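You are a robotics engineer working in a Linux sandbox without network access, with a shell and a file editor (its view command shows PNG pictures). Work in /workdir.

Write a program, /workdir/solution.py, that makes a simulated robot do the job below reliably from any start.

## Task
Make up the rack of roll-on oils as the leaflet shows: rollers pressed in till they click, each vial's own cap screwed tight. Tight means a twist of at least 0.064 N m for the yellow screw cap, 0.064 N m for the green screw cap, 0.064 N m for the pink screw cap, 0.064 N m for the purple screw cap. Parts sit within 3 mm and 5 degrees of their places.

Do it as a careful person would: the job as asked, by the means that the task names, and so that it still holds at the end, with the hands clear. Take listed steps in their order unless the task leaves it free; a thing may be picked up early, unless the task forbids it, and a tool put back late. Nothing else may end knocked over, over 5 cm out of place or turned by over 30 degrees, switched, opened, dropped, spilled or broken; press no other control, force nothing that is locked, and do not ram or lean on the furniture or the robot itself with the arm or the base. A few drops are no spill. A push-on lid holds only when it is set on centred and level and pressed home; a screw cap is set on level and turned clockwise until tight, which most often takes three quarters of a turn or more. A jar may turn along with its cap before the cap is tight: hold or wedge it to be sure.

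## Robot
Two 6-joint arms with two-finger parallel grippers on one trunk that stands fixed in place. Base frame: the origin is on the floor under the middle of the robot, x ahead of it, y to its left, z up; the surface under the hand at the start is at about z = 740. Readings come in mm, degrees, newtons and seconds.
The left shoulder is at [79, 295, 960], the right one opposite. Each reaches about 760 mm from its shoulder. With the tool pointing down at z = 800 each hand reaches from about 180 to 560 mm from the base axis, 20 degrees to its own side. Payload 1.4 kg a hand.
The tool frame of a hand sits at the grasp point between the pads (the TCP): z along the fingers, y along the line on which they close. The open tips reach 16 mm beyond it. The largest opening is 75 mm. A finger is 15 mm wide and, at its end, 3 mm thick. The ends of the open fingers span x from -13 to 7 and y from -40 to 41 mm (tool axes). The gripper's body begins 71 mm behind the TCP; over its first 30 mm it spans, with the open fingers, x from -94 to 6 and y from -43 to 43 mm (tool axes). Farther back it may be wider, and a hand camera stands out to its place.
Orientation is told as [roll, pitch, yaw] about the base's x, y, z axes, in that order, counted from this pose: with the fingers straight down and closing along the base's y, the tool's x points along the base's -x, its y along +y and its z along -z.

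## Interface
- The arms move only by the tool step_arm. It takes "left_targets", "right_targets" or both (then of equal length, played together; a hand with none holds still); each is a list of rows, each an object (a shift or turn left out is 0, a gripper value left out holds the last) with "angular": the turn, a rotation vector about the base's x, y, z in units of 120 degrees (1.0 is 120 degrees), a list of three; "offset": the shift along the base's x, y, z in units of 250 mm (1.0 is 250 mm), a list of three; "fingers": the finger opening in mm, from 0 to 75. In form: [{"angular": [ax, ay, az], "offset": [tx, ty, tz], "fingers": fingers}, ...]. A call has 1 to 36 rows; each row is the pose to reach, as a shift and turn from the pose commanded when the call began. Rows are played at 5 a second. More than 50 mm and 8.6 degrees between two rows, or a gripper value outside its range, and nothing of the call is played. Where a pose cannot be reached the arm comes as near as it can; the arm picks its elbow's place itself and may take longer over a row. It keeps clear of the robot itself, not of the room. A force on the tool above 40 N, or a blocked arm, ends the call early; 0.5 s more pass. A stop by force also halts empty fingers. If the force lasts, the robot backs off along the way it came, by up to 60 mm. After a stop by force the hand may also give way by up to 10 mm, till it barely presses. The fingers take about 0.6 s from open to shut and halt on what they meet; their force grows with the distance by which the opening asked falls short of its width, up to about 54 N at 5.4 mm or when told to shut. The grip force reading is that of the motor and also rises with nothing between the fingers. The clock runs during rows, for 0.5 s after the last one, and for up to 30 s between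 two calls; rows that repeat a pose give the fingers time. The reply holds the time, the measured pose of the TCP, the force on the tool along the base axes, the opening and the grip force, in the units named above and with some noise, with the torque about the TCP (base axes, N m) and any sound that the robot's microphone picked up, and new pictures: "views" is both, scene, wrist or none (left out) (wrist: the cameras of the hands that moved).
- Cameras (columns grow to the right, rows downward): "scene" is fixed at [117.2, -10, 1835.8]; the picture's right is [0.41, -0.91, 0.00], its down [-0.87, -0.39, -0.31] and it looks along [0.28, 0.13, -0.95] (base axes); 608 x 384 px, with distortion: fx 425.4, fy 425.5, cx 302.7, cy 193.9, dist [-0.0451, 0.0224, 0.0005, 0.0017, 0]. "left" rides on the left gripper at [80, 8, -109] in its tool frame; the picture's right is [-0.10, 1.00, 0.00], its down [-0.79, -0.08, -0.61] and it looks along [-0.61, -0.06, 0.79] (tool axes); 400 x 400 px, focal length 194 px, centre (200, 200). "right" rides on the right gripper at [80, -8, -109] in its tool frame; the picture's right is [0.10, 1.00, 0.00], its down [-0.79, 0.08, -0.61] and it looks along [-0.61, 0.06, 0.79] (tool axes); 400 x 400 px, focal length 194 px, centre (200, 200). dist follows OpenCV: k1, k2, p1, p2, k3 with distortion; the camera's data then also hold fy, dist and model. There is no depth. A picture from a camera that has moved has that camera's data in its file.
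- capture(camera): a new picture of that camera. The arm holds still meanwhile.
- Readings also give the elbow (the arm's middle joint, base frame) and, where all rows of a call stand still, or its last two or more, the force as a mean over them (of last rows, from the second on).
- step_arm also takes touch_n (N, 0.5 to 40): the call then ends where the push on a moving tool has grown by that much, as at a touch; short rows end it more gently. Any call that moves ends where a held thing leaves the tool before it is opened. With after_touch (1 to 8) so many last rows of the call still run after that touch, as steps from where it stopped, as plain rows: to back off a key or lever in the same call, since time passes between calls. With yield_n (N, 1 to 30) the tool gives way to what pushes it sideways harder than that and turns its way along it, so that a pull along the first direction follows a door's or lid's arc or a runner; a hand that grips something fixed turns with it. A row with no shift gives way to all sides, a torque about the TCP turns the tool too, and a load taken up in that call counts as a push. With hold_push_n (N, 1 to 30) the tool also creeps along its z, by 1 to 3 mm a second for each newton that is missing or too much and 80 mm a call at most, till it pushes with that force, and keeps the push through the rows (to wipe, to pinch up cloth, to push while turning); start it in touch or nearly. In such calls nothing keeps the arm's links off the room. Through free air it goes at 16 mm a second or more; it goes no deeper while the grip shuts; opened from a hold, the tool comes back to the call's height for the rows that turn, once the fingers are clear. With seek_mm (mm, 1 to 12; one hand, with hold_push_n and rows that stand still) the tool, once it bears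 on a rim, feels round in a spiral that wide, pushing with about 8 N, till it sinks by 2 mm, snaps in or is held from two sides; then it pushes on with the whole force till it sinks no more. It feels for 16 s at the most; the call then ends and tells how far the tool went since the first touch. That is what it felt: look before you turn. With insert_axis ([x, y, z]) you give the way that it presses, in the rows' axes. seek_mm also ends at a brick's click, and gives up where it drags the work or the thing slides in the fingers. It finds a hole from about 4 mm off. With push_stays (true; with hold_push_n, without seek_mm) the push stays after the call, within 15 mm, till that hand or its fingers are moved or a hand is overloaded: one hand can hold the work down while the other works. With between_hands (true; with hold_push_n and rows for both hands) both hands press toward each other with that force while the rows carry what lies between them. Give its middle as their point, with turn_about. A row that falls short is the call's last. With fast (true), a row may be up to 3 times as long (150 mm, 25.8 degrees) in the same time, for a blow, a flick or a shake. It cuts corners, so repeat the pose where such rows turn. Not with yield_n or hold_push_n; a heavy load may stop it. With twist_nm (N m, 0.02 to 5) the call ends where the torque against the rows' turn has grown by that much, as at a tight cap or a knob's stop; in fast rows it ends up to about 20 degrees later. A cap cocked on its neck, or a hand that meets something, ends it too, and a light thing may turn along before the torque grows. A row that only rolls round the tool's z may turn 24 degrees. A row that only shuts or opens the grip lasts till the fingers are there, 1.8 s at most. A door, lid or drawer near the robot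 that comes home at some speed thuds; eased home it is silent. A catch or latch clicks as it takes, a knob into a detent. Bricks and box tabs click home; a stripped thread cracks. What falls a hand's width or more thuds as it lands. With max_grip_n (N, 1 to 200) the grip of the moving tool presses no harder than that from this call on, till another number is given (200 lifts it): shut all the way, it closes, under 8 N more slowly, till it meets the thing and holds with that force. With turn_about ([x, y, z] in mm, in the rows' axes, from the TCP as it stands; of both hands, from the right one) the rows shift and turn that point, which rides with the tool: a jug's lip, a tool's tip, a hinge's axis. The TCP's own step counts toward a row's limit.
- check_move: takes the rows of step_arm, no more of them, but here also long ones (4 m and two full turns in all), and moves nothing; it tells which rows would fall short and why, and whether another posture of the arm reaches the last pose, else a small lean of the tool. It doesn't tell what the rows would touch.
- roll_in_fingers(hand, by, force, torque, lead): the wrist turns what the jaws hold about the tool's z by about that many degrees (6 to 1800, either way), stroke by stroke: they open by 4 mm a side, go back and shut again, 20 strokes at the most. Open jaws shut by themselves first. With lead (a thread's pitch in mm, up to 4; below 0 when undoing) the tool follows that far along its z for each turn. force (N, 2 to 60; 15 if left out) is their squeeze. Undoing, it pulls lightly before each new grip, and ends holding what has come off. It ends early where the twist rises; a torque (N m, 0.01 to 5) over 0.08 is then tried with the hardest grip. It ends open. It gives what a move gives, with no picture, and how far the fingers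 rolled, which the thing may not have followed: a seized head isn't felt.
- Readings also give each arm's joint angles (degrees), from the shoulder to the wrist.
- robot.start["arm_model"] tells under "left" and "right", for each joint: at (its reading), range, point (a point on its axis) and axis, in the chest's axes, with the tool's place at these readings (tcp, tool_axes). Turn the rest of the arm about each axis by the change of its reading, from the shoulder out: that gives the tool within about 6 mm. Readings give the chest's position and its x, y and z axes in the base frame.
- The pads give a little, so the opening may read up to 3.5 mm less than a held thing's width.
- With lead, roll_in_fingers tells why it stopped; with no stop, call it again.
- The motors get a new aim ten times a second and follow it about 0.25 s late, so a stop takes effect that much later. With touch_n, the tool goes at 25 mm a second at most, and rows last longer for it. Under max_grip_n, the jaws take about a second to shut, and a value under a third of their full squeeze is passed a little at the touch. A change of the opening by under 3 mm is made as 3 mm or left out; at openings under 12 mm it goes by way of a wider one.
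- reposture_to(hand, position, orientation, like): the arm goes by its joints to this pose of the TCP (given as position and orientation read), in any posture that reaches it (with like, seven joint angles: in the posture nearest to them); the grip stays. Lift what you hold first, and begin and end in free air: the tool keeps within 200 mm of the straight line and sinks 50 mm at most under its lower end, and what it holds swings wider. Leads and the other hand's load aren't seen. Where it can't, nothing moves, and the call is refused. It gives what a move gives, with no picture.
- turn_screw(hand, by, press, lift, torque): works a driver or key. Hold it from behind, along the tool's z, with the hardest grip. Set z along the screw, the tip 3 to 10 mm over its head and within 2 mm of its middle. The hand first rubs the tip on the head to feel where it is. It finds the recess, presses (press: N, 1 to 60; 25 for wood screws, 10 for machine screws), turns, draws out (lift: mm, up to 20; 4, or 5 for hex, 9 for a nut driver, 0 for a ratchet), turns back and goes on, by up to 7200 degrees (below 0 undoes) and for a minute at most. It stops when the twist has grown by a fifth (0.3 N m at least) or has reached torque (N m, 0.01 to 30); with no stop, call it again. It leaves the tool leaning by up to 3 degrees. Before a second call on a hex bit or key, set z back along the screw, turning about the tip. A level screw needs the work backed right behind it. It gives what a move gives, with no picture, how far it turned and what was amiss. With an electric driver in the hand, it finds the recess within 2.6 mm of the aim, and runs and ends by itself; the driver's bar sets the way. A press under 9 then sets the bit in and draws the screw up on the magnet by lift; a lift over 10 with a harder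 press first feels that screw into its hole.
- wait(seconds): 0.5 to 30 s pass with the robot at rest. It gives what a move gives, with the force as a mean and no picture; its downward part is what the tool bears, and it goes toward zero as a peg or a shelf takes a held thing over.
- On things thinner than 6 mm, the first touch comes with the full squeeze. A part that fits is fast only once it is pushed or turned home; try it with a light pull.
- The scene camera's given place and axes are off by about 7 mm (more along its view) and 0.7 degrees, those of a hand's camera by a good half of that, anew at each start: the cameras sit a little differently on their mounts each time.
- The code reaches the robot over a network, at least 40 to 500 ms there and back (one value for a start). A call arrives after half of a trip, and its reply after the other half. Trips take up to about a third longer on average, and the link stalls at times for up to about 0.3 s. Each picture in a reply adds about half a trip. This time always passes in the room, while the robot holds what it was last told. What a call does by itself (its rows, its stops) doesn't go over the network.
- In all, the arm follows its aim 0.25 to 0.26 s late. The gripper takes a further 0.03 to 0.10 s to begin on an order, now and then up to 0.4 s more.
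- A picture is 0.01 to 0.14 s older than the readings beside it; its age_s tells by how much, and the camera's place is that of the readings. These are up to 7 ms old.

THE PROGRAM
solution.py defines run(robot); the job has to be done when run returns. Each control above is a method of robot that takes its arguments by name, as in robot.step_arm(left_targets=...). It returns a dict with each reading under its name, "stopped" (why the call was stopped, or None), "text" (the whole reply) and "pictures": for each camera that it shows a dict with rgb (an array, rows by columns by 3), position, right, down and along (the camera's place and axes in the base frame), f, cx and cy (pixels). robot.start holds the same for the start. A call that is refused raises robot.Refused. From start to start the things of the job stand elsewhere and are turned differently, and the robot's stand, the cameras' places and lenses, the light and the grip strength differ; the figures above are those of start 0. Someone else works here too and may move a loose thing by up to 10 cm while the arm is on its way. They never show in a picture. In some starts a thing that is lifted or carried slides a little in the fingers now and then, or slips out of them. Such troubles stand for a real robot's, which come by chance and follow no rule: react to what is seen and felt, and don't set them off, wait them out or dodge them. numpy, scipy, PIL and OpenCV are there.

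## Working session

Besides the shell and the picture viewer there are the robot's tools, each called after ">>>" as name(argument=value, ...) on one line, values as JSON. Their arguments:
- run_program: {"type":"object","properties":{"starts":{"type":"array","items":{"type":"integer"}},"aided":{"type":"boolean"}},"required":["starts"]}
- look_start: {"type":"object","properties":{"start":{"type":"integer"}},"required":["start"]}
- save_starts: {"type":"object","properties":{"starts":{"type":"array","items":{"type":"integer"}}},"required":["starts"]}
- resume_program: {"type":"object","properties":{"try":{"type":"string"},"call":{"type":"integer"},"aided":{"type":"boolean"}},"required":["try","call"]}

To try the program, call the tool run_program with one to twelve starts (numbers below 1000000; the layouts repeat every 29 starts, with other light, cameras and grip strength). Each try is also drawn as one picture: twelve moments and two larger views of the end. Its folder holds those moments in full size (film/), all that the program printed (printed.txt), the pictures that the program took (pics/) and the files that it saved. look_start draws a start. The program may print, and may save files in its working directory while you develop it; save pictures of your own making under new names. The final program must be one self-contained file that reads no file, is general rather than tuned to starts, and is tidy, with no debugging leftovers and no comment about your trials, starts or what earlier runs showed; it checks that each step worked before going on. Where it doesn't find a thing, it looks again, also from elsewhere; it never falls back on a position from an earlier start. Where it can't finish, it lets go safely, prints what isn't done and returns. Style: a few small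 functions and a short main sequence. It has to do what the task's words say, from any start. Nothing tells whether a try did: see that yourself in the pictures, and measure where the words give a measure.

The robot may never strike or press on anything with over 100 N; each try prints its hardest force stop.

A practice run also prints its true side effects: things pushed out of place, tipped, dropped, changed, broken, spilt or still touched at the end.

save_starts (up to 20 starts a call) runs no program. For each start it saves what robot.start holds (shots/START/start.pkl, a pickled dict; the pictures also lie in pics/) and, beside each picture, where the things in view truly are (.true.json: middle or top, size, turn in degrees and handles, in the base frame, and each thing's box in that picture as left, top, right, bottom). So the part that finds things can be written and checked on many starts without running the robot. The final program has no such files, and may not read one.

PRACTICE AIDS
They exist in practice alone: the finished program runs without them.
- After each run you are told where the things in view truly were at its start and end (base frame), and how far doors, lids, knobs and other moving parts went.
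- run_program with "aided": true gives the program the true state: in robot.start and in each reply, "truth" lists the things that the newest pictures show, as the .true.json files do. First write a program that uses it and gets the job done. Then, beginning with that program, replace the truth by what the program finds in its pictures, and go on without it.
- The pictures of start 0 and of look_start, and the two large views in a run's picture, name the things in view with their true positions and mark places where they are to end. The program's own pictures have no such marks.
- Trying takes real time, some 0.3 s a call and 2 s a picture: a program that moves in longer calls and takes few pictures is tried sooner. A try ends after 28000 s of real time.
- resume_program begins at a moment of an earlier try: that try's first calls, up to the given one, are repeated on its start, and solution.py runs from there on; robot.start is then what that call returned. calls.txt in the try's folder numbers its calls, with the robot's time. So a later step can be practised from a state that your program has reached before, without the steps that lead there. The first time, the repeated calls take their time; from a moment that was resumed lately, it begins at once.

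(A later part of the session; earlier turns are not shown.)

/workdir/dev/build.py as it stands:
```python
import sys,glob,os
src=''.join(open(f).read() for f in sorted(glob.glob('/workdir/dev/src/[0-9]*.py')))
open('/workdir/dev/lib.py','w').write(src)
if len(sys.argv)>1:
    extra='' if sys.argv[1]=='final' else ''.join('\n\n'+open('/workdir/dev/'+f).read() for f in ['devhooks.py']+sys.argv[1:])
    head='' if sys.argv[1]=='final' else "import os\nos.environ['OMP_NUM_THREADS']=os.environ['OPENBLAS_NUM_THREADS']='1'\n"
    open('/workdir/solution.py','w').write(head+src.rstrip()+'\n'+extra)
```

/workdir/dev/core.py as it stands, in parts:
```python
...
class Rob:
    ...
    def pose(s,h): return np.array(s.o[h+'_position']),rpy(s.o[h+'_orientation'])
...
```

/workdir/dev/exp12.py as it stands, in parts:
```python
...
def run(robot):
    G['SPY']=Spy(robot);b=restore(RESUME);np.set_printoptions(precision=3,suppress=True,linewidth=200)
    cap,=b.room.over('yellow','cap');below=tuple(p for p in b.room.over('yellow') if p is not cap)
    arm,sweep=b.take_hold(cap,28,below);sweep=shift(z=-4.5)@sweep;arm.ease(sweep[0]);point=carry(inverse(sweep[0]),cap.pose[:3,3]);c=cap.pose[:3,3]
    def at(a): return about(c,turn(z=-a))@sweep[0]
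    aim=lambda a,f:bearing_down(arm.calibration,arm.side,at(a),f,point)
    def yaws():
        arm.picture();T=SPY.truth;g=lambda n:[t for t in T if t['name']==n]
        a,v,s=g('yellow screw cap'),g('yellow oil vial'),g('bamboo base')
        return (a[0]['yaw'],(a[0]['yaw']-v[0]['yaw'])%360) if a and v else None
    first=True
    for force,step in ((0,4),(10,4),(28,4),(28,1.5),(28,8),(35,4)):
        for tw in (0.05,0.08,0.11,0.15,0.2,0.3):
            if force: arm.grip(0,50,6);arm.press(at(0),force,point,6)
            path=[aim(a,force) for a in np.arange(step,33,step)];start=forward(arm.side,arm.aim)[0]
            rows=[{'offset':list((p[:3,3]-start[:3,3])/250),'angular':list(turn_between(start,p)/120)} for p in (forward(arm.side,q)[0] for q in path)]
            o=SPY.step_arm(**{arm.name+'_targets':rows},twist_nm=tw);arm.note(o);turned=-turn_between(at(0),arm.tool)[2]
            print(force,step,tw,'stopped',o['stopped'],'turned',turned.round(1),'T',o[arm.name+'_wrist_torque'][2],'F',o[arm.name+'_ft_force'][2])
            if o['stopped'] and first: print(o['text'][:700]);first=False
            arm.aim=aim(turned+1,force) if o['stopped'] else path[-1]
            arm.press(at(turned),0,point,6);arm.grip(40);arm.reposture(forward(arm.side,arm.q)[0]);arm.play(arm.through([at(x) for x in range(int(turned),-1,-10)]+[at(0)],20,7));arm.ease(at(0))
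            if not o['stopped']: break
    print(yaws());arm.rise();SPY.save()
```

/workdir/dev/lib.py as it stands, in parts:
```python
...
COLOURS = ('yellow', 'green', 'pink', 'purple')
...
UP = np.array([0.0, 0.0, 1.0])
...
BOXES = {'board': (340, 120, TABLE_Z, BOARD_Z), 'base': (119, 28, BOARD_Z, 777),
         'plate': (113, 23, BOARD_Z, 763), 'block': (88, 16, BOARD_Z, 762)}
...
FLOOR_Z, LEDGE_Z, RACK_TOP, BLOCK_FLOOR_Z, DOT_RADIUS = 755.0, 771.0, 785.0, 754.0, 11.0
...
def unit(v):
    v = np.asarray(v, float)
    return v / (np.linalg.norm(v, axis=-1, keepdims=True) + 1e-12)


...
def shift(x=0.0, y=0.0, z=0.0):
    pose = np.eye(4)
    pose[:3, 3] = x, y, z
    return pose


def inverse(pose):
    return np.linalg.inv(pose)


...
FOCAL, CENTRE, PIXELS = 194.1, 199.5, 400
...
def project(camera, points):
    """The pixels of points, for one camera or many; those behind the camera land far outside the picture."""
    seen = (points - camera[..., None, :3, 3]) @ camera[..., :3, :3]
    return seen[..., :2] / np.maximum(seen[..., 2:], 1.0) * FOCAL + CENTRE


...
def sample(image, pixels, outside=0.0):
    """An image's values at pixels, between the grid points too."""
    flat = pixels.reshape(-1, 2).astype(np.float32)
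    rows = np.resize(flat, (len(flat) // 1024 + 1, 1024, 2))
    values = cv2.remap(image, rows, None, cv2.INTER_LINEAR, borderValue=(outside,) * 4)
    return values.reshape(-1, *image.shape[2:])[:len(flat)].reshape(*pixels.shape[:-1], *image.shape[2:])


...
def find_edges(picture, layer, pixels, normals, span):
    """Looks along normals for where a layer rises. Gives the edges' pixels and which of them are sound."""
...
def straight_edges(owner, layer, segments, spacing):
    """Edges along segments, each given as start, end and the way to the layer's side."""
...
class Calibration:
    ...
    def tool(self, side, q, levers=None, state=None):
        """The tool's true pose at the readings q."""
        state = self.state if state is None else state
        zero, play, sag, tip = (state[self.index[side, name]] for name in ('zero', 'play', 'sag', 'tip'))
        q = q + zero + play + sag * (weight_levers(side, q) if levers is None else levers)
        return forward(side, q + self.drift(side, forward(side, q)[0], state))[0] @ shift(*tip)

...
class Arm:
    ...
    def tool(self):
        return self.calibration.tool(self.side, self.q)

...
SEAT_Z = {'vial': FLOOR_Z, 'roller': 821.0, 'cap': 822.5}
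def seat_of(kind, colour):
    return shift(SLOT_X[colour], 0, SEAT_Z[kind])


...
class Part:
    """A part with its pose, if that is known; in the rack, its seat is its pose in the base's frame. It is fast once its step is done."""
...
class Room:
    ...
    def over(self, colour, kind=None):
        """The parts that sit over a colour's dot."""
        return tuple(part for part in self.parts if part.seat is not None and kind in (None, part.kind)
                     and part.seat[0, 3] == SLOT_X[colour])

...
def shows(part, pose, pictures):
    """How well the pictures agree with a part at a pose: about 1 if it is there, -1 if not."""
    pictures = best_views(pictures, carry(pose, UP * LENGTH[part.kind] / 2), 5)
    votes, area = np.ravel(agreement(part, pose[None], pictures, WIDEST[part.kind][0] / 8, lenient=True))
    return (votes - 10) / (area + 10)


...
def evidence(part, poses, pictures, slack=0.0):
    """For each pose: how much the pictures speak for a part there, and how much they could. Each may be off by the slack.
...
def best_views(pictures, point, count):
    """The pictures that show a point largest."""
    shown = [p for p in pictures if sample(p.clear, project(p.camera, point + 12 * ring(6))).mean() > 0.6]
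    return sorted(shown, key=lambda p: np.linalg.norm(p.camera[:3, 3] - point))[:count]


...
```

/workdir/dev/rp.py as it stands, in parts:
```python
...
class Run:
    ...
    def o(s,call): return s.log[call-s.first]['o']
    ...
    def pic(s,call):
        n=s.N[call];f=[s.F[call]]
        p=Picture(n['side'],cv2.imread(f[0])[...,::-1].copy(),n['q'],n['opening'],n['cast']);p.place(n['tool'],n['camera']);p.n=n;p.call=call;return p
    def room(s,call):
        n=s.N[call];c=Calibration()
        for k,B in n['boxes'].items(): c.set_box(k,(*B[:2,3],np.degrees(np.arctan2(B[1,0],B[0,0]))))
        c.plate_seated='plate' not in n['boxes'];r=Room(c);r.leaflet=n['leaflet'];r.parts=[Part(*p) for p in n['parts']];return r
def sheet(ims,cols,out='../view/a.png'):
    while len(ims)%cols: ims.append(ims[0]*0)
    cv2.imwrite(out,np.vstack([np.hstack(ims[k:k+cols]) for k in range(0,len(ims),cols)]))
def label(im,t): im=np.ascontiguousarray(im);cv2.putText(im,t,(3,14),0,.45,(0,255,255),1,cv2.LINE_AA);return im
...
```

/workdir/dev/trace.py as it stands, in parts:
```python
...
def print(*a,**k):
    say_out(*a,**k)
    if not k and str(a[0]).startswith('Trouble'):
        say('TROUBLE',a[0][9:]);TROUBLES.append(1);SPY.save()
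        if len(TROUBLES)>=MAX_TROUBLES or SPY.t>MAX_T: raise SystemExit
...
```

>>> resume_program(try="027_start45", call=327, aided=true)

```text
start 45: the program ran to its end; ended at 817 s after 70 calls; force stops 0; side effects: none; picture: runs/029_start45/film.png
truly, at the start (base frame, mm): bamboo base middle [445.0, 30.0, 763.0], turned -90.0 degrees; hole plate middle [609.0, 123.0, 756.0], turned 99.0 degrees; yellow oil vial middle [452.0, 343.0, 786.0], turned -22.0 degrees; green oil vial middle [524.0, 200.0, 786.0], turned 98.0 degrees; pink oil vial middle [549.0, 322.0, 786.0], turned 13.0 degrees; purple oil vial middle [526.0, 108.0, 786.0], turned -115.0 degrees; roller insert middle [601.0, -164.0, 757.0], turned -93.0 degrees; yellow screw cap middle [622.0, -212.0, 763.0], turned -80.0 degrees; roller insert middle [595.0, -23.0, 760.0], turned 28.0 degrees; green screw cap middle [354.0, -127.0, 753.0], turned -95.0 degrees; roller insert middle [514.0, -162.0, 760.0], turned -133.0 degrees; pink screw cap middle [390.0, -90.0, 763.0], turned -88.0 degrees; roller insert middle [517.0, -263.0, 760.0], turned -105.0 degrees; purple screw cap middle [458.0, -293.0, 763.0], turned 172.0 degrees; roller block middle [560.0, -198.0, 755.0], turned -90.0 degrees; oil board middle [505.0, 30.0, 744.0], turned -90.0 degrees
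truly, at the end (base frame, mm): bamboo base middle [463.0, 14.0, 763.0], turned -98.0 degrees; hole plate middle [463.0, 14.0, 778.0], turned 81.0 degrees; yellow oil vial middle [547.0, 68.0, 763.0], turned 84.0 degrees; green oil vial middle [467.0, 42.0, 792.0], turned 73.0 degrees; pink oil vial middle [458.0, -13.0, 792.0], turned -34.0 degrees; purple oil vial middle [450.0, -69.0, 792.0], turned -147.0 degrees; roller insert middle [450.0, -69.0, 832.0], turned -29.0 degrees; yellow screw cap middle [588.0, 63.0, 762.0], turned -96.0 degrees; roller insert middle [458.0, -13.0, 832.0], turned 26.0 degrees; roller insert middle [587.0, 63.0, 762.0], turned 87.0 degrees; roller insert middle [467.0, 42.0, 832.0], turned -77.0 degrees; purple screw cap middle [458.0, -293.0, 763.0], turned 172.0 degrees; oil board middle [505.0, 30.0, 744.0], turned -90.0 degrees; oil leaflet middle [789.0, 100.0, 873.0], turned -90.0 degrees; roller block middle [560.0, -198.0, 755.0], turned -90.0 degrees
0 4 0.05 stopped None turned 31.8 T -0.02 F 0.4
10 4 0.05 stopped stopped in row 3 (left hand): the torque grew by the amount asked; the commanded pose is now the measured one turned 5.3 T -0.02 F 0.3
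time_s: 699.4
left_position: [448.9, 109.2, 842.1]
left_orientation: [-3.5, -0.2, 61.3]
left_ft_force: [2.0, 0.0, 0.3]
left_wrist_torque: [-0.03, 0.01, -0.02]
left_grip_width: 25.2
left_grip_force: 44.4
left_joint angles: [20.2, 38.7, 0.0, 84.5, 53.4, 89.7, 81.6]
left_elbow: [234.1, 236.0, 1166.1]
right_position: [229.2, -503.2, 960.3]
right_orientation: [0.3, -1.6, -51.6]
right_ft_force: [-0.4, 0.4, -0.1]
right_wrist_torque: [0.02, -0.03, -0.01]
right_grip_width: 74.9
right_grip_force: 0.1
right_joint angles: [-50.5, 6.6, 0.0, 101.8, 70.0, 89.8, 1.0]
right_elbow: [92.0, -339.2, 1222.1]
left joints allow a turn about the tool's z of: [210.0, -30.0]
chest position: [-0.2, -0.0, 960.0]
chest a
10 4 0.08 stopped None turned 30.7 T 0.08 F 8.9
28 4 0.05 stopped stopped in row 2 (left hand): the torque grew by the amount asked; the commanded pose is now the measured one turned 1.0 T 0.0 F 2.5
28 4 0.08 stopped None turned 31.7 T 0.0 F 0.5
28 1.5 0.05 stopped None turned 31.3 T 0.0 F 0.2
28 8 0.05 stopped None turned 31.7 T 0.02 F -0.7
35 4 0.05 stopped None turned 32.2 T 0.02 F 5.2
(-96.0, 180.0)
```

```bash
cd /workdir/dev; python3 - <<'E'
s=open('exp12.py').read()
s=s.replace("arm.aim=aim(turned+1,force) if o['stopped'] else path[-1]","arm.aim=arm.q if o['stopped'] else path[-1]")
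s=s.replace("((0,4),(10,4),(28,4),(28,1.5),(28,8),(35,4))","((0,4),(10,4),(17,4),(28,4),(28,1.5),(28,8),(35,4))").replace("(0.05,0.08,0.11,0.15,0.2,0.3)","(0.06,0.08,0.1,0.12,0.15,0.18,0.22,0.3)").replace("first=True","first=False")
open('exp12.py','w').write(s)
E
python3 build.py trace.py exp12.py
```

```text
(no output)
```

>>> resume_program(try="027_start45", call=327, aided=true)

```text
start 45: the program ran to its end; ended at 1099 s after 214 calls; force stops 0; side effects: none; picture: runs/030_start45/film.png
truly, at the start (base frame, mm): bamboo base middle [445.0, 30.0, 763.0], turned -90.0 degrees; hole plate middle [609.0, 123.0, 756.0], turned 99.0 degrees; yellow oil vial middle [452.0, 343.0, 786.0], turned -22.0 degrees; green oil vial middle [524.0, 200.0, 786.0], turned 98.0 degrees; pink oil vial middle [549.0, 322.0, 786.0], turned 13.0 degrees; purple oil vial middle [526.0, 108.0, 786.0], turned -115.0 degrees; roller insert middle [601.0, -164.0, 757.0], turned -93.0 degrees; yellow screw cap middle [622.0, -212.0, 763.0], turned -80.0 degrees; roller insert middle [595.0, -23.0, 760.0], turned 28.0 degrees; green screw cap middle [354.0, -127.0, 753.0], turned -95.0 degrees; roller insert middle [514.0, -162.0, 760.0], turned -133.0 degrees; pink screw cap middle [390.0, -90.0, 763.0], turned -88.0 degrees; roller insert middle [517.0, -263.0, 760.0], turned -105.0 degrees; purple screw cap middle [458.0, -293.0, 763.0], turned 172.0 degrees; roller block middle [560.0, -198.0, 755.0], turned -90.0 degrees; oil board middle [505.0, 30.0, 744.0], turned -90.0 degrees
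truly, at the end (base frame, mm): bamboo base middle [449.0, 11.0, 763.0], turned -92.0 degrees; hole plate middle [449.0, 10.0, 778.0], turned 88.0 degrees; yellow oil vial middle [451.0, 96.0, 792.0], turned -150.0 degrees; green oil vial middle [449.0, 39.0, 792.0], turned 79.0 degrees; pink oil vial middle [447.0, -17.0, 792.0], turned -27.0 degrees; purple oil vial middle [445.0, -73.0, 792.0], turned -140.0 degrees; roller insert middle [445.0, -73.0, 832.0], turned -22.0 degrees; yellow screw cap middle [451.0, 95.0, 833.0], turned 40.0 degrees; roller insert middle [447.0, -17.0, 832.0], turned 32.0 degrees; roller insert middle [449.0, 39.0, 832.0], turned -71.0 degrees; purple screw cap middle [458.0, -293.0, 763.0], turned 172.0 degrees; oil board middle [505.0, 30.0, 744.0], turned -90.0 degrees; oil leaflet middle [789.0, 100.0, 873.0], turned -90.0 degrees; roller block middle [560.0, -198.0, 755.0], turned -90.0 degrees
 by the amount asked; the commanded pose is now the measured one turned 27.9 T 0.01 F -0.4
17 4 0.12 stopped None turned 30.6 T 0.02 F 14.6
28 4 0.06 stopped stopped in row 2 (left hand): the torque grew by the amount asked; the commanded pose is now the measured one turned 0.8 T 0.0 F 4.0
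28 4 0.08 stopped stopped in row 3 (left hand): the torque grew by the amount asked; the commanded pose is now the measured one turned 0.9 T -0.02 F 2.8
28 4 0.1 stopped stopped in row 3 (left hand): the torque grew by the amount asked; the commanded pose is now the measured one turned 3.4 T -0.01 F 0.7
28 4 0.12 stopped stopped in row 3 (left hand): the torque grew by the amount asked; the commanded pose is now the measured one turned 2.6 T -0.04 F 0.4
28 4 0.15 stopped stopped in row 4 (left hand): the torque grew by the amount asked; the commanded pose is now the measured one turned 11.1 T -0.01 F 0.7
28 4 0.18 stopped stopped in row 7 (left hand): the torque grew by the amount asked; the commanded pose is now the measured one turned 22.4 T 0.0 F 1.9
28 4 0.22 stopped None turned 30.0 T 0.08 F 25.1
28 1.5 0.06 stopped stopped in row 3 (left hand): the torque grew by the amount asked; the commanded pose is now the measured one turned 0.1 T 0.0 F 0.3
28 1.5 0.08 stopped stopped in row 3 (left hand): the torque grew by the amount asked; the commanded pose is now the measured one turned 0.4 T 0.01 F 3.9
28 1.5 0.1 stopped stopped in row 3 (left hand): the torque grew by the amount asked; the commanded pose is now the measured one turned 1.2 T -0.03 F 3.7
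28 1.5 0.12 stopped stopped in row 6 (left hand): the torque grew by the amount asked; the commanded pose is now the measured one turned 4.6 T -0.01 F 0.0
28 1.5 0.15 stopped stopped in row 13 (left hand): the torque grew by the amount asked; the commanded pose is now the measured one turned 14.6 T -0.02 F -0.3
28 1.5 0.18 stopped None turned 29.4 T 0.25 F 23.7
28 8 0.06 stopped stopped in row 2 (left hand): the torque grew by the amount asked; the commanded pose is now the measured one turned 1.3 T -0.03 F 3.8
28 8 0.08 stopped stopped in row 2 (left hand): the torque grew by the amount asked; the commanded pose is now the measured one turned 2.3 T -0.02 F 4.0
28 8 0.1 stopped stopped in row 3 (left hand): the torque grew by the amount asked; the commanded pose is now the measured one turned 12.5 T -0.04 F 1.4
28 8 0.12 stopped None turned 31.6 T 0.03 F 10.7
35 4 0.06 stopped None turned 31.5 T 0.02 F 16.1
(40.0, 190.0)
```

```bash
cd /workdir; sed 's/stopped stopped in//; s/(left hand): the torque.*one//' runs/030_start45/printed.txt | head -12
```

```text
0 4 0.06 stopped None turned 31.8 T 0.03 F -0.1
10 4 0.06  row 3  turned 5.8 T -0.03 F -0.1
10 4 0.08  row 7  turned 24.7 T 0.01 F -1.0
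10 4 0.1 stopped None turned 30.9 T 0.0 F 7.8
17 4 0.06  row 3  turned 1.6 T -0.03 F 0.3
17 4 0.08  row 3  turned 4.6 T 0.0 F -0.4
17 4 0.1  row 8  turned 27.9 T 0.01 F -0.4
17 4 0.12 stopped None turned 30.6 T 0.02 F 14.6
28 4 0.06  row 2  turned 0.8 T 0.0 F 4.0
28 4 0.08  row 3  turned 0.9 T -0.02 F 2.8
28 4 0.1  row 3  turned 3.4 T -0.01 F 0.7
28 4 0.12  row 3  turned 2.6 T -0.04 F 0.4
```

```bash
cd /workdir/dev
cat > t67.py <<'E'
import glob,re,numpy as np
np.set_printoptions(precision=1,suppress=True)
N=0
for d in sorted(glob.glob('../runs/02[47]_start*')):
    last=None
    for l in open(d+'/trace.txt'):
        m=re.search(r'plan (.*?) (left|right) lean (\S+)',l)
        if m: plan=m[1],m[3]
        m=re.search(r'(pick|load).* true-est in tool \[(.*?)\] T(\d+)/(\d+) sight \[(.*?)\]',l)
        if m:
            e=np.array(m[2].split(),float);N+=m[1]=='pick'
            if np.abs(e).max()>3.6 or abs(int(m[3])-int(m[4]))>5: print(d[8:],l.split()[0],m[1],plan,e,m[3],m[4],'sight',m[5])
print(N)
E
python3 t67.py
```

```text
024_start0 64 pick ('yellow vial', '10') [ 1.8  1.1 13.8] 1 1 sight  9.2 -4.5
024_start0 68 load ('yellow vial', '10') [ 1.7  1.1 14.3] 1 0 sight  9. -3.
024_start1 244 pick ('yellow cap', '120') [-3.9  0.7  0.3] 89 91 sight  1.6 21. 
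024_start2 431 pick ('green cap', '140') [ 0.2 -0.2  1.1] 0 180 sight  2.6 13.5
024_start24 189 pick ('pink vial', '90') [3.7 0.2 6. ] 57 41 sight 0.6 1.5
024_start24 297 pick ('roller', '-40') [ 3.5  1.3 -4.1] 89 90 sight  -4. -84.
024_start27 194 pick ('roller', '52.5') [0.1 1.5 1.7] 90 135 sight -13.4 -18.8
024_start4 281 pick ('roller', '-45') [ 3.   1.8 -4. ] 88 90 sight -3.8 12.8
024_start4 453 pick ('roller', '120') [-0.4  1.4 -2.4] 179 135 sight -1. 12.
024_start5 378 load ('yellow cap', '20') [-3.7 -3.4  0.8] 0 0 sight -0.6 -8.2
027_start39 328 pick ('yellow cap', '35') [-4.8  0.3 -0.2] 1 0 sight -1.6 16.5
027_start42 225 pick ('roller', '20') [-0.8  1.  -3.7] 0 0 sight -1.4 -8.2
027_start42 229 load ('roller', '20') [-1.4  0.4 -3.7] 0 0 sight -4.   2.2
390
```

```bash
cd /workdir/dev; cat > t67.py <<'E'
import glob,re,numpy as np,collections
np.set_printoptions(precision=1,suppress=True,linewidth=200)
D=collections.defaultdict(list)
for d in sorted(glob.glob('../runs/02[47]_start*')):
    for l in open(d+'/trace.txt'):
        m=re.search(r'plan (.*?) (left|right) lean (\S+) cost \S+ (loose)?',l)
        if m: plan=m[1].split()[-1],('loose' if m[4] else 'up' if 0<=float(m[3])<=60 else 'other')
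        m=re.search(r'(pick|load).* true-est in tool \[(.*?)\] T(\d+)/(\d+) sight \[(.*?)\]',l)
        if m: D[plan].append((np.array(m[5].split(),float)[0],d[8:]+':'+l.split()[0]))
for k,v in sorted(D.items()):
    v.sort();x=np.array([a for a,b in v]);print(k,len(x),np.percentile(x,[0,2,10,50,90,98,100]),v[0][1],v[-1][1])
E
python3 t67.py; python3 rp.py - 024_start0 64 68 027_start42 225 229 027_start39 328 024_start5 378 024_start24 189 297
```

```text
('cap', 'other') 26 [-2.  -1.7 -1.2  0.9  3.5  4.3  5. ] 027_start41:344 024_start3:440
('cap', 'up') 135 [-1.6 -1.3 -0.6  1.   5.6  7.8  8.6] 027_start39:328 024_start2:525
('plate', 'up') 45 [0. 0. 0. 0. 0. 0. 0.] 024_start0:47 027_start47:51
('roller', 'loose') 3 [-13.4 -12.4  -8.6  10.4  18.7  20.4  20.8] 024_start27:194 027_start42:315
('roller', 'other') 24 [-16.2 -14.1 -11.   -3.3   0.3   1.1   1.4] 024_start4:267 024_start4:472
('roller', 'up') 210 [-25.6  -3.6  -2.    0.4   3.6  10.5  18.8] 027_start40:326 027_start39:292
('vial', 'other') 16 [-2.  -1.8 -1.4  0.   2.7  3.5  3.6] 024_start5:202 027_start42:173
('vial', 'up') 185 [-1.8 -1.6 -0.9 -0.4  1.   1.5  9.2] 024_start0:158 024_start0:64
```

View /workdir/view/a.png

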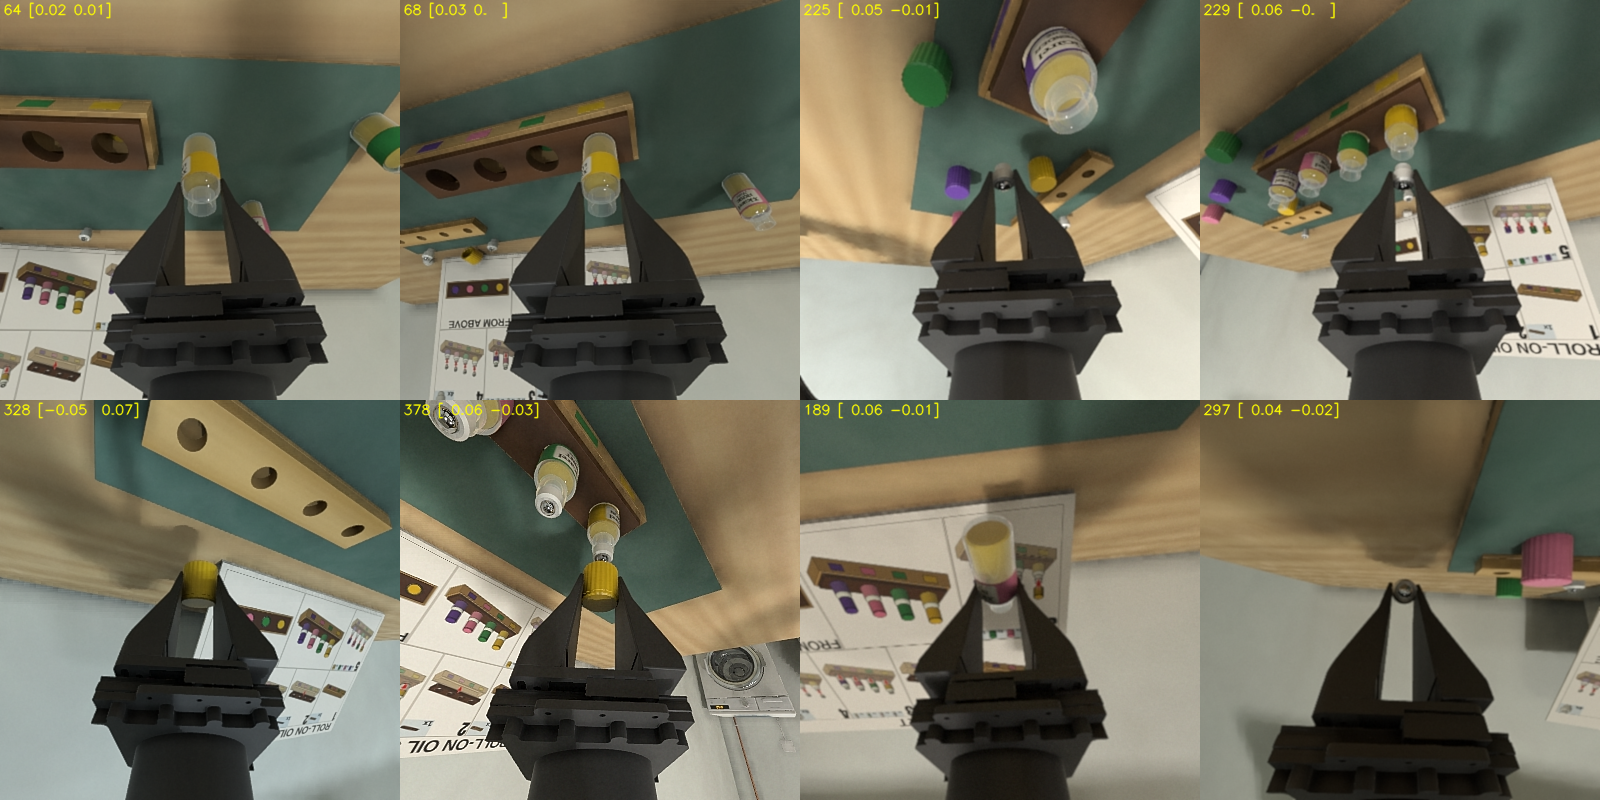

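```bash
cd /workdir/dev; cat > t68.py <<'E'
from rp import *
import collections
np.set_printoptions(precision=1,suppress=True,linewidth=200)
KEY={'roller':'roller insert','vial':'vial','cap':'cap'}
def slid(part,hold,p,slack):
    S=np.arange(-8,22,.75);poses=p.tool@np.array([shift(z=s) for s in S])@hold;v,m=evidence(part,poses,[p],slack)
    k=np.argmax(v);return S[k],(v[k]-10)/(m[k]+10),(v[k]-v[np.abs(S)<3.5].max())/(m[k]+10)
D=collections.defaultdict(list)
for d in sorted(glob.glob('../runs/02[47]_start*')):
    R=Run(os.path.basename(d))
    for c,n in R.N.items():
        L=n.get('load')
        if not L or L[0]=='plate' or c not in R.F: continue
        p=R.pic(c);part=Part(L[0],L[1]);up=(p.tool@L[2])[2,2]>.9
        D[L[0],up].append((*slid(part,L[2],p,0),d[8:]+' '+str(c)))
for k,v in sorted(D.items()):
    A=np.array([a[:3] for a in v]);print(k,len(v),'slide',np.percentile(A[:,0],[0,2,10,50,90,98,100]),'q',np.percentile(A[:,1],[0,2,10,50]).round(2).tolist())
    print('   ',[(a[3],a[0],round(a[1],2),round(a[2],2)) for a in v if abs(a[0])>4.5][:14])
E
python3 t68.py | sed 's/np.float64//g'
```

```text
('cap', np.False_) 33 slide [-5.  -4.5 -2.6 -0.5  1.   2.5  2.5] q [0.18, 0.23, 0.32, 0.6]
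    [('027_start41 423', (-5.0), (0.61), (0.46))]
('cap', np.True_) 188 slide [-8.  -3.9 -2.  -0.5  1.   1.8  2.5] q [0.24, 0.39, 0.54, 0.68]
    [('024_start22 273', (-7.25), (0.29), (0.28)), ('024_start22 275', (-8.0), (0.24), (0.22)), ('024_start22 277', (-7.25), (0.26), (0.23)), ('027_start39 328', (-5.0), (0.47), (0.3))]
('roller', np.False_) 32 slide [-4.2 -4.2 -3.4 -0.9  1.7  6.6 14.5] q [-0.41, -0.27, -0.05, 0.15]
    [('024_start27 194', (14.5), (-0.41), (0.07))]
('roller', np.True_) 297 slide [-5.8 -4.2 -2.8 -1.2  0.2  2.5 19. ] q [-0.35, -0.12, -0.02, 0.21]
    [('024_start22 237', (19.0), (-0.06), (0.09)), ('024_start24 334', (-5.0), (0.33), (0.33)), ('027_start38 262', (4.75), (-0.01), (0.02)), ('027_start41 254', (-5.75), (0.01), (0.04)), ('027_start42 225', (-5.0), (0.09), (0.13)), ('027_start42 227', (-5.0), (0.21), (0.12)), ('027_start42 229', (-5.0), (0.18), (0.13)), ('027_start44 279', (6.25), (0.19), (0.12))]
('vial', np.False_) 22 slide [-6.5 -4.3 -0.5  1.4  4.  10.4 14.5] q [-0.31, -0.31, -0.16, 0.43]
    [('024_start3 134', (-6.5), (-0.31), (0.02)), ('027_start37 70', (4.75), (0.02), (0.01)), ('027_start44 151', (14.5), (-0.07), (0.07))]
('vial', np.True_) 268 slide [-2.8 -2.  -1.2 -0.5  1.   3.  19. ] q [-0.07, 0.11, 0.36, 0.58]
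    [('024_start0 64', (19.0), (0.64), (0.94)), ('024_start0 66', (18.25), (0.72), (0.88)), ('024_start0 68', (18.25), (0.71), (0.87)), ('027_start42 145', (5.5), (0.44), (0.04)), ('027_start42 147', (5.5), (0.4), (0.03))]
```

```bash
cd /workdir/dev; cat > t69.py <<'E'
from rp import *
import collections
np.set_printoptions(precision=2,suppress=True,linewidth=200)
out=[];rng=np.random.default_rng(0)
for d in sorted(glob.glob('../runs/02[47]_start*')):
    if d.endswith('27_start40'): continue
    R=Run(os.path.basename(d))
    for c,n in R.N.items():
        if 'parts' not in n or 'plate' in n['boxes'] or c not in R.F or n['support']['base'][0]<15 or n.get('load') or rng.random()<.3: continue
        p=R.pic(c);room=R.room(c);B=n['boxes']['base']
        for col in COLOURS:
            have=[q.kind for q in room.over(col)]
            for k,kind in enumerate(SEAT_Z):
                if len(have) not in (k,k+1): continue
                part=Part(kind,'white' if kind=='roller' else col,B@seat_of(kind,col));dist=np.linalg.norm(p.camera[:3,3]-part.middle)
                if dist>260 or not best_views([p],part.middle,1): continue
                v,m=evidence(part,part.pose[None],[p],2.0)[:,0]
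                out.append((kind,len(have)>k,dist,shows(part,part.pose,[p]),(v-10)/(m+10),unit(p.camera[:3,3]-part.middle)[2],d[8:]+' '+str(c)+col))
pickle.dump(out,open('/tmp/seat.pkl','wb'))
for kind in SEAT_Z:
    for there in (1,0):
        S=[o for o in out if o[0]==kind and o[1]==there];A=np.array([o[3:5] for o in S]);P=[0,1,5,50] if there else [50,95,99,100]
        print(kind,there,len(S),'shows',np.percentile(A[:,0],P),'edge',np.percentile(A[:,1],P))
E
python3 t69.py
```

```text
vial 1 293 shows [-0.42 -0.29 -0.19  0.28] edge [-0.59 -0.42 -0.28  0.14]
vial 0 110 shows [-0.94 -0.47 -0.17  0.09] edge [-0.98 -0.76 -0.36 -0.12]
roller 1 501 shows [-0.71  0.36  0.68  0.85] edge [-0.43 -0.04  0.1   0.47]
roller 0 309 shows [-0.17  0.86  0.93  0.94] edge [-0.31 -0.04  0.06  0.12]
cap 1 307 shows [-0.37 -0.28  0.37  0.82] edge [-0.05  0.11  0.21  0.55]
cap 0 485 shows [-1.   -1.   -0.94 -0.84] edge [-0.71 -0.55 -0.49 -0.46]
```

```bash
cd /workdir/dev; cat > t70.py <<'E'
from rp import *
np.set_printoptions(precision=2,suppress=True,linewidth=200)
def plate_edges(eye):
    length,width=BOXES['plate'][:2]
    corners = np.array([(length, width, 0), (-length, width, 0), (-length, -width, 0), (length, -width, 0)], float)
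    outward = np.array([(0, 1, 0), (-1, 0, 0), (0, -1, 0), (1, 0, 0)], float)
    seg=[]
    for k in range(4):
        level=UP*(777 if (eye-corners[k])@outward[k]>0 else RACK_TOP)
        seg.append((corners[k]+level,corners[(k+1)%4]+level,-outward[k]))
    return straight_edges('base','plate',seg,5)
def match(p,view,edges,span):
    pixels = project(view, edges.points);shown = ((pixels > 4) & (pixels < PIXELS - 5)).all(1)
    if shown.sum()<2: return np.zeros((0,3)),np.zeros(0),np.zeros((0,2)),np.zeros(0,bool)
    points, pixels = edges.points[shown], pixels[shown]
    normals = unit(project(view, points + 0.1 * edges.along[shown]) - pixels) @ [[0, -1], [1, 0]]
    normals *= np.sign(((project(view, points + 0.1 * edges.toward[shown]) - pixels) * normals).sum(1))[:, None]
    found, sound = find_edges(p, p.layers[edges.layer], pixels, normals, span);sound &= sample(p.free, found) > 0.99
    return points,((found-pixels)*normals).sum(1),found,sound
if __name__=='__main__':
  rows=[];ims=[];rng=np.random.default_rng(0)
  for d in sorted(glob.glob('../runs/02[47]_start*')):
    R=Run(os.path.basename(d));per=[]
    for c,n in R.N.items():
        if 'parts' not in n or 'plate' in n['boxes'] or c not in R.F or n['support']['base'][0]<5: continue
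        weak=n['support']['base'][1]<5 and any(int(l.split()[0])==c and 'look base' in l for l in open(d+'/trace.txt'))
        if not weak and rng.random()<.8: continue
        p=R.pic(c);view=inverse(n['boxes']['base'])@p.camera
        pts,m,found,s=match(p,view,plate_edges(view[:3,3]),2);end=np.abs(pts[:,0])>112.5;ok=s&(np.abs(m)<1)
        near=(pts[:,2]<780)
        rows.append((weak,*n['support']['base'],(ok&~end).sum(),(ok&end).sum(),s.sum(),len(s),*[np.median(m[s&x]) if (s&x).sum()>3 else np.nan for x in (near&~end,~near&~end,near&end,~near&end)]));per.append(rows[-1])
        if weak and len(ims)<12 and rng.random()<.3:
            im=p.rgb[...,::-1].copy()
            for f,o,ss in zip(found,ok,s): cv2.circle(im,tuple(f.round().astype(int)),1,(0,255,0) if o else (0,0,255) if ss else (255,0,0),-1)
            ims.append(label(im,f'{d[8:]} {c}'))
    print(d[8:],np.nanmean(np.array(per,float),0))
  A=np.array(rows,float);W=A[A[:,0]>0];print(len(W),np.percentile(W[:,4],[10,25,50,75,90]));print('bias',np.nanmean(A[:,7:],0),np.nanstd(A[:,7:],0));sheet(ims,4)
E
python3 t70.py 2>&1 | grep -v Warn
```

```text
  print(d[8:],np.nanmean(np.array(per,float),0))
024_start0 [ 0.   62.09 28.36 45.64  6.55 60.55 96.45 -0.66  0.83   nan  0.37]
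024_start1 [ 0.   46.07 15.37 14.53  2.4  24.3  77.87 -0.67  0.95 -0.91  0.67]
024_start2 [ 0.   47.04 21.   20.    3.5  30.5  85.42 -0.33  0.77 -0.31  0.63]
024_start22 [ 0.   52.56 20.83 21.    3.89 38.28 88.11 -0.6   0.65  0.13  0.34]
024_start24 [ 0.19 52.38 18.31 27.25  3.   36.38 92.62 -0.19  0.67 -0.12  1.05]
024_start27 [ 0.   50.91 23.64 33.73  5.   46.91 92.18 -0.8   0.68 -0.74  0.42]
024_start3 [ 0.14 49.43 20.93 21.36  3.64 34.79 95.21 -0.49  0.87 -0.36  0.21]
024_start4 [ 0.   39.9  19.2  22.5   2.8  32.9  69.5  -0.47  1.25  0.17  0.06]
024_start5 [ 0.   55.86 22.57 23.    3.86 39.43 96.   -0.76  0.76 -0.16  0.08]
024_start7 [ 0.   46.14 22.   20.57  3.14 35.86 85.14 -0.87  0.55 -1.25  0.48]
027_start35 [ 0.71 19.57  4.43 25.93  2.   30.43 75.14 -0.04  0.49 -0.92   nan]
027_start37 [ 0.   50.36 21.73 23.23  4.18 36.86 91.18 -0.53  0.77  0.41  0.3 ]
027_start38 [ 0.   38.6  20.27 14.93  3.4  26.47 81.6  -0.57  0.89 -0.75  0.38]
027_start39 [ 0.32 58.77 15.59 28.82  2.77 40.73 90.73 -0.71  0.42 -1.25  0.24]
027_start40 [  0.    53.2   26.2   20.6    4.2   36.4  103.    -0.62   1.12  -0.25   0.47]
027_start41 [ 0.   44.95 20.1  21.57  3.71 32.33 77.48 -0.49  0.58 -0.27 -0.24]
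027_start42 [ 0.   42.55 20.9  16.3   3.05 22.55 83.4   0.05  0.6   0.09  0.35]
027_start43 [ 0.   46.7  25.3  19.7   5.6  44.6  83.9  -0.91  0.71 -0.67  0.26]
027_start44 [ 0.   43.75 20.42 16.08  3.5  28.83 78.   -0.66  0.76  0.62  0.55]
027_start45 [ 0.   43.   20.53 21.05  4.26 32.42 79.05 -0.41  0.68 -0.21  0.49]
027_start46 [ 0.   45.76 22.   27.76  4.92 39.4  94.56 -0.3   0.64  0.36  0.33]
027_start47 [ 0.   48.75 20.75 19.38  3.12 34.75 87.81 -0.79  0.66 -0.04  0.21]
22 [0.  0.  0.  1.  2.9]
bias [-0.5   0.72 -0.21  0.39] [0.61 0.45 0.84 0.44]
```

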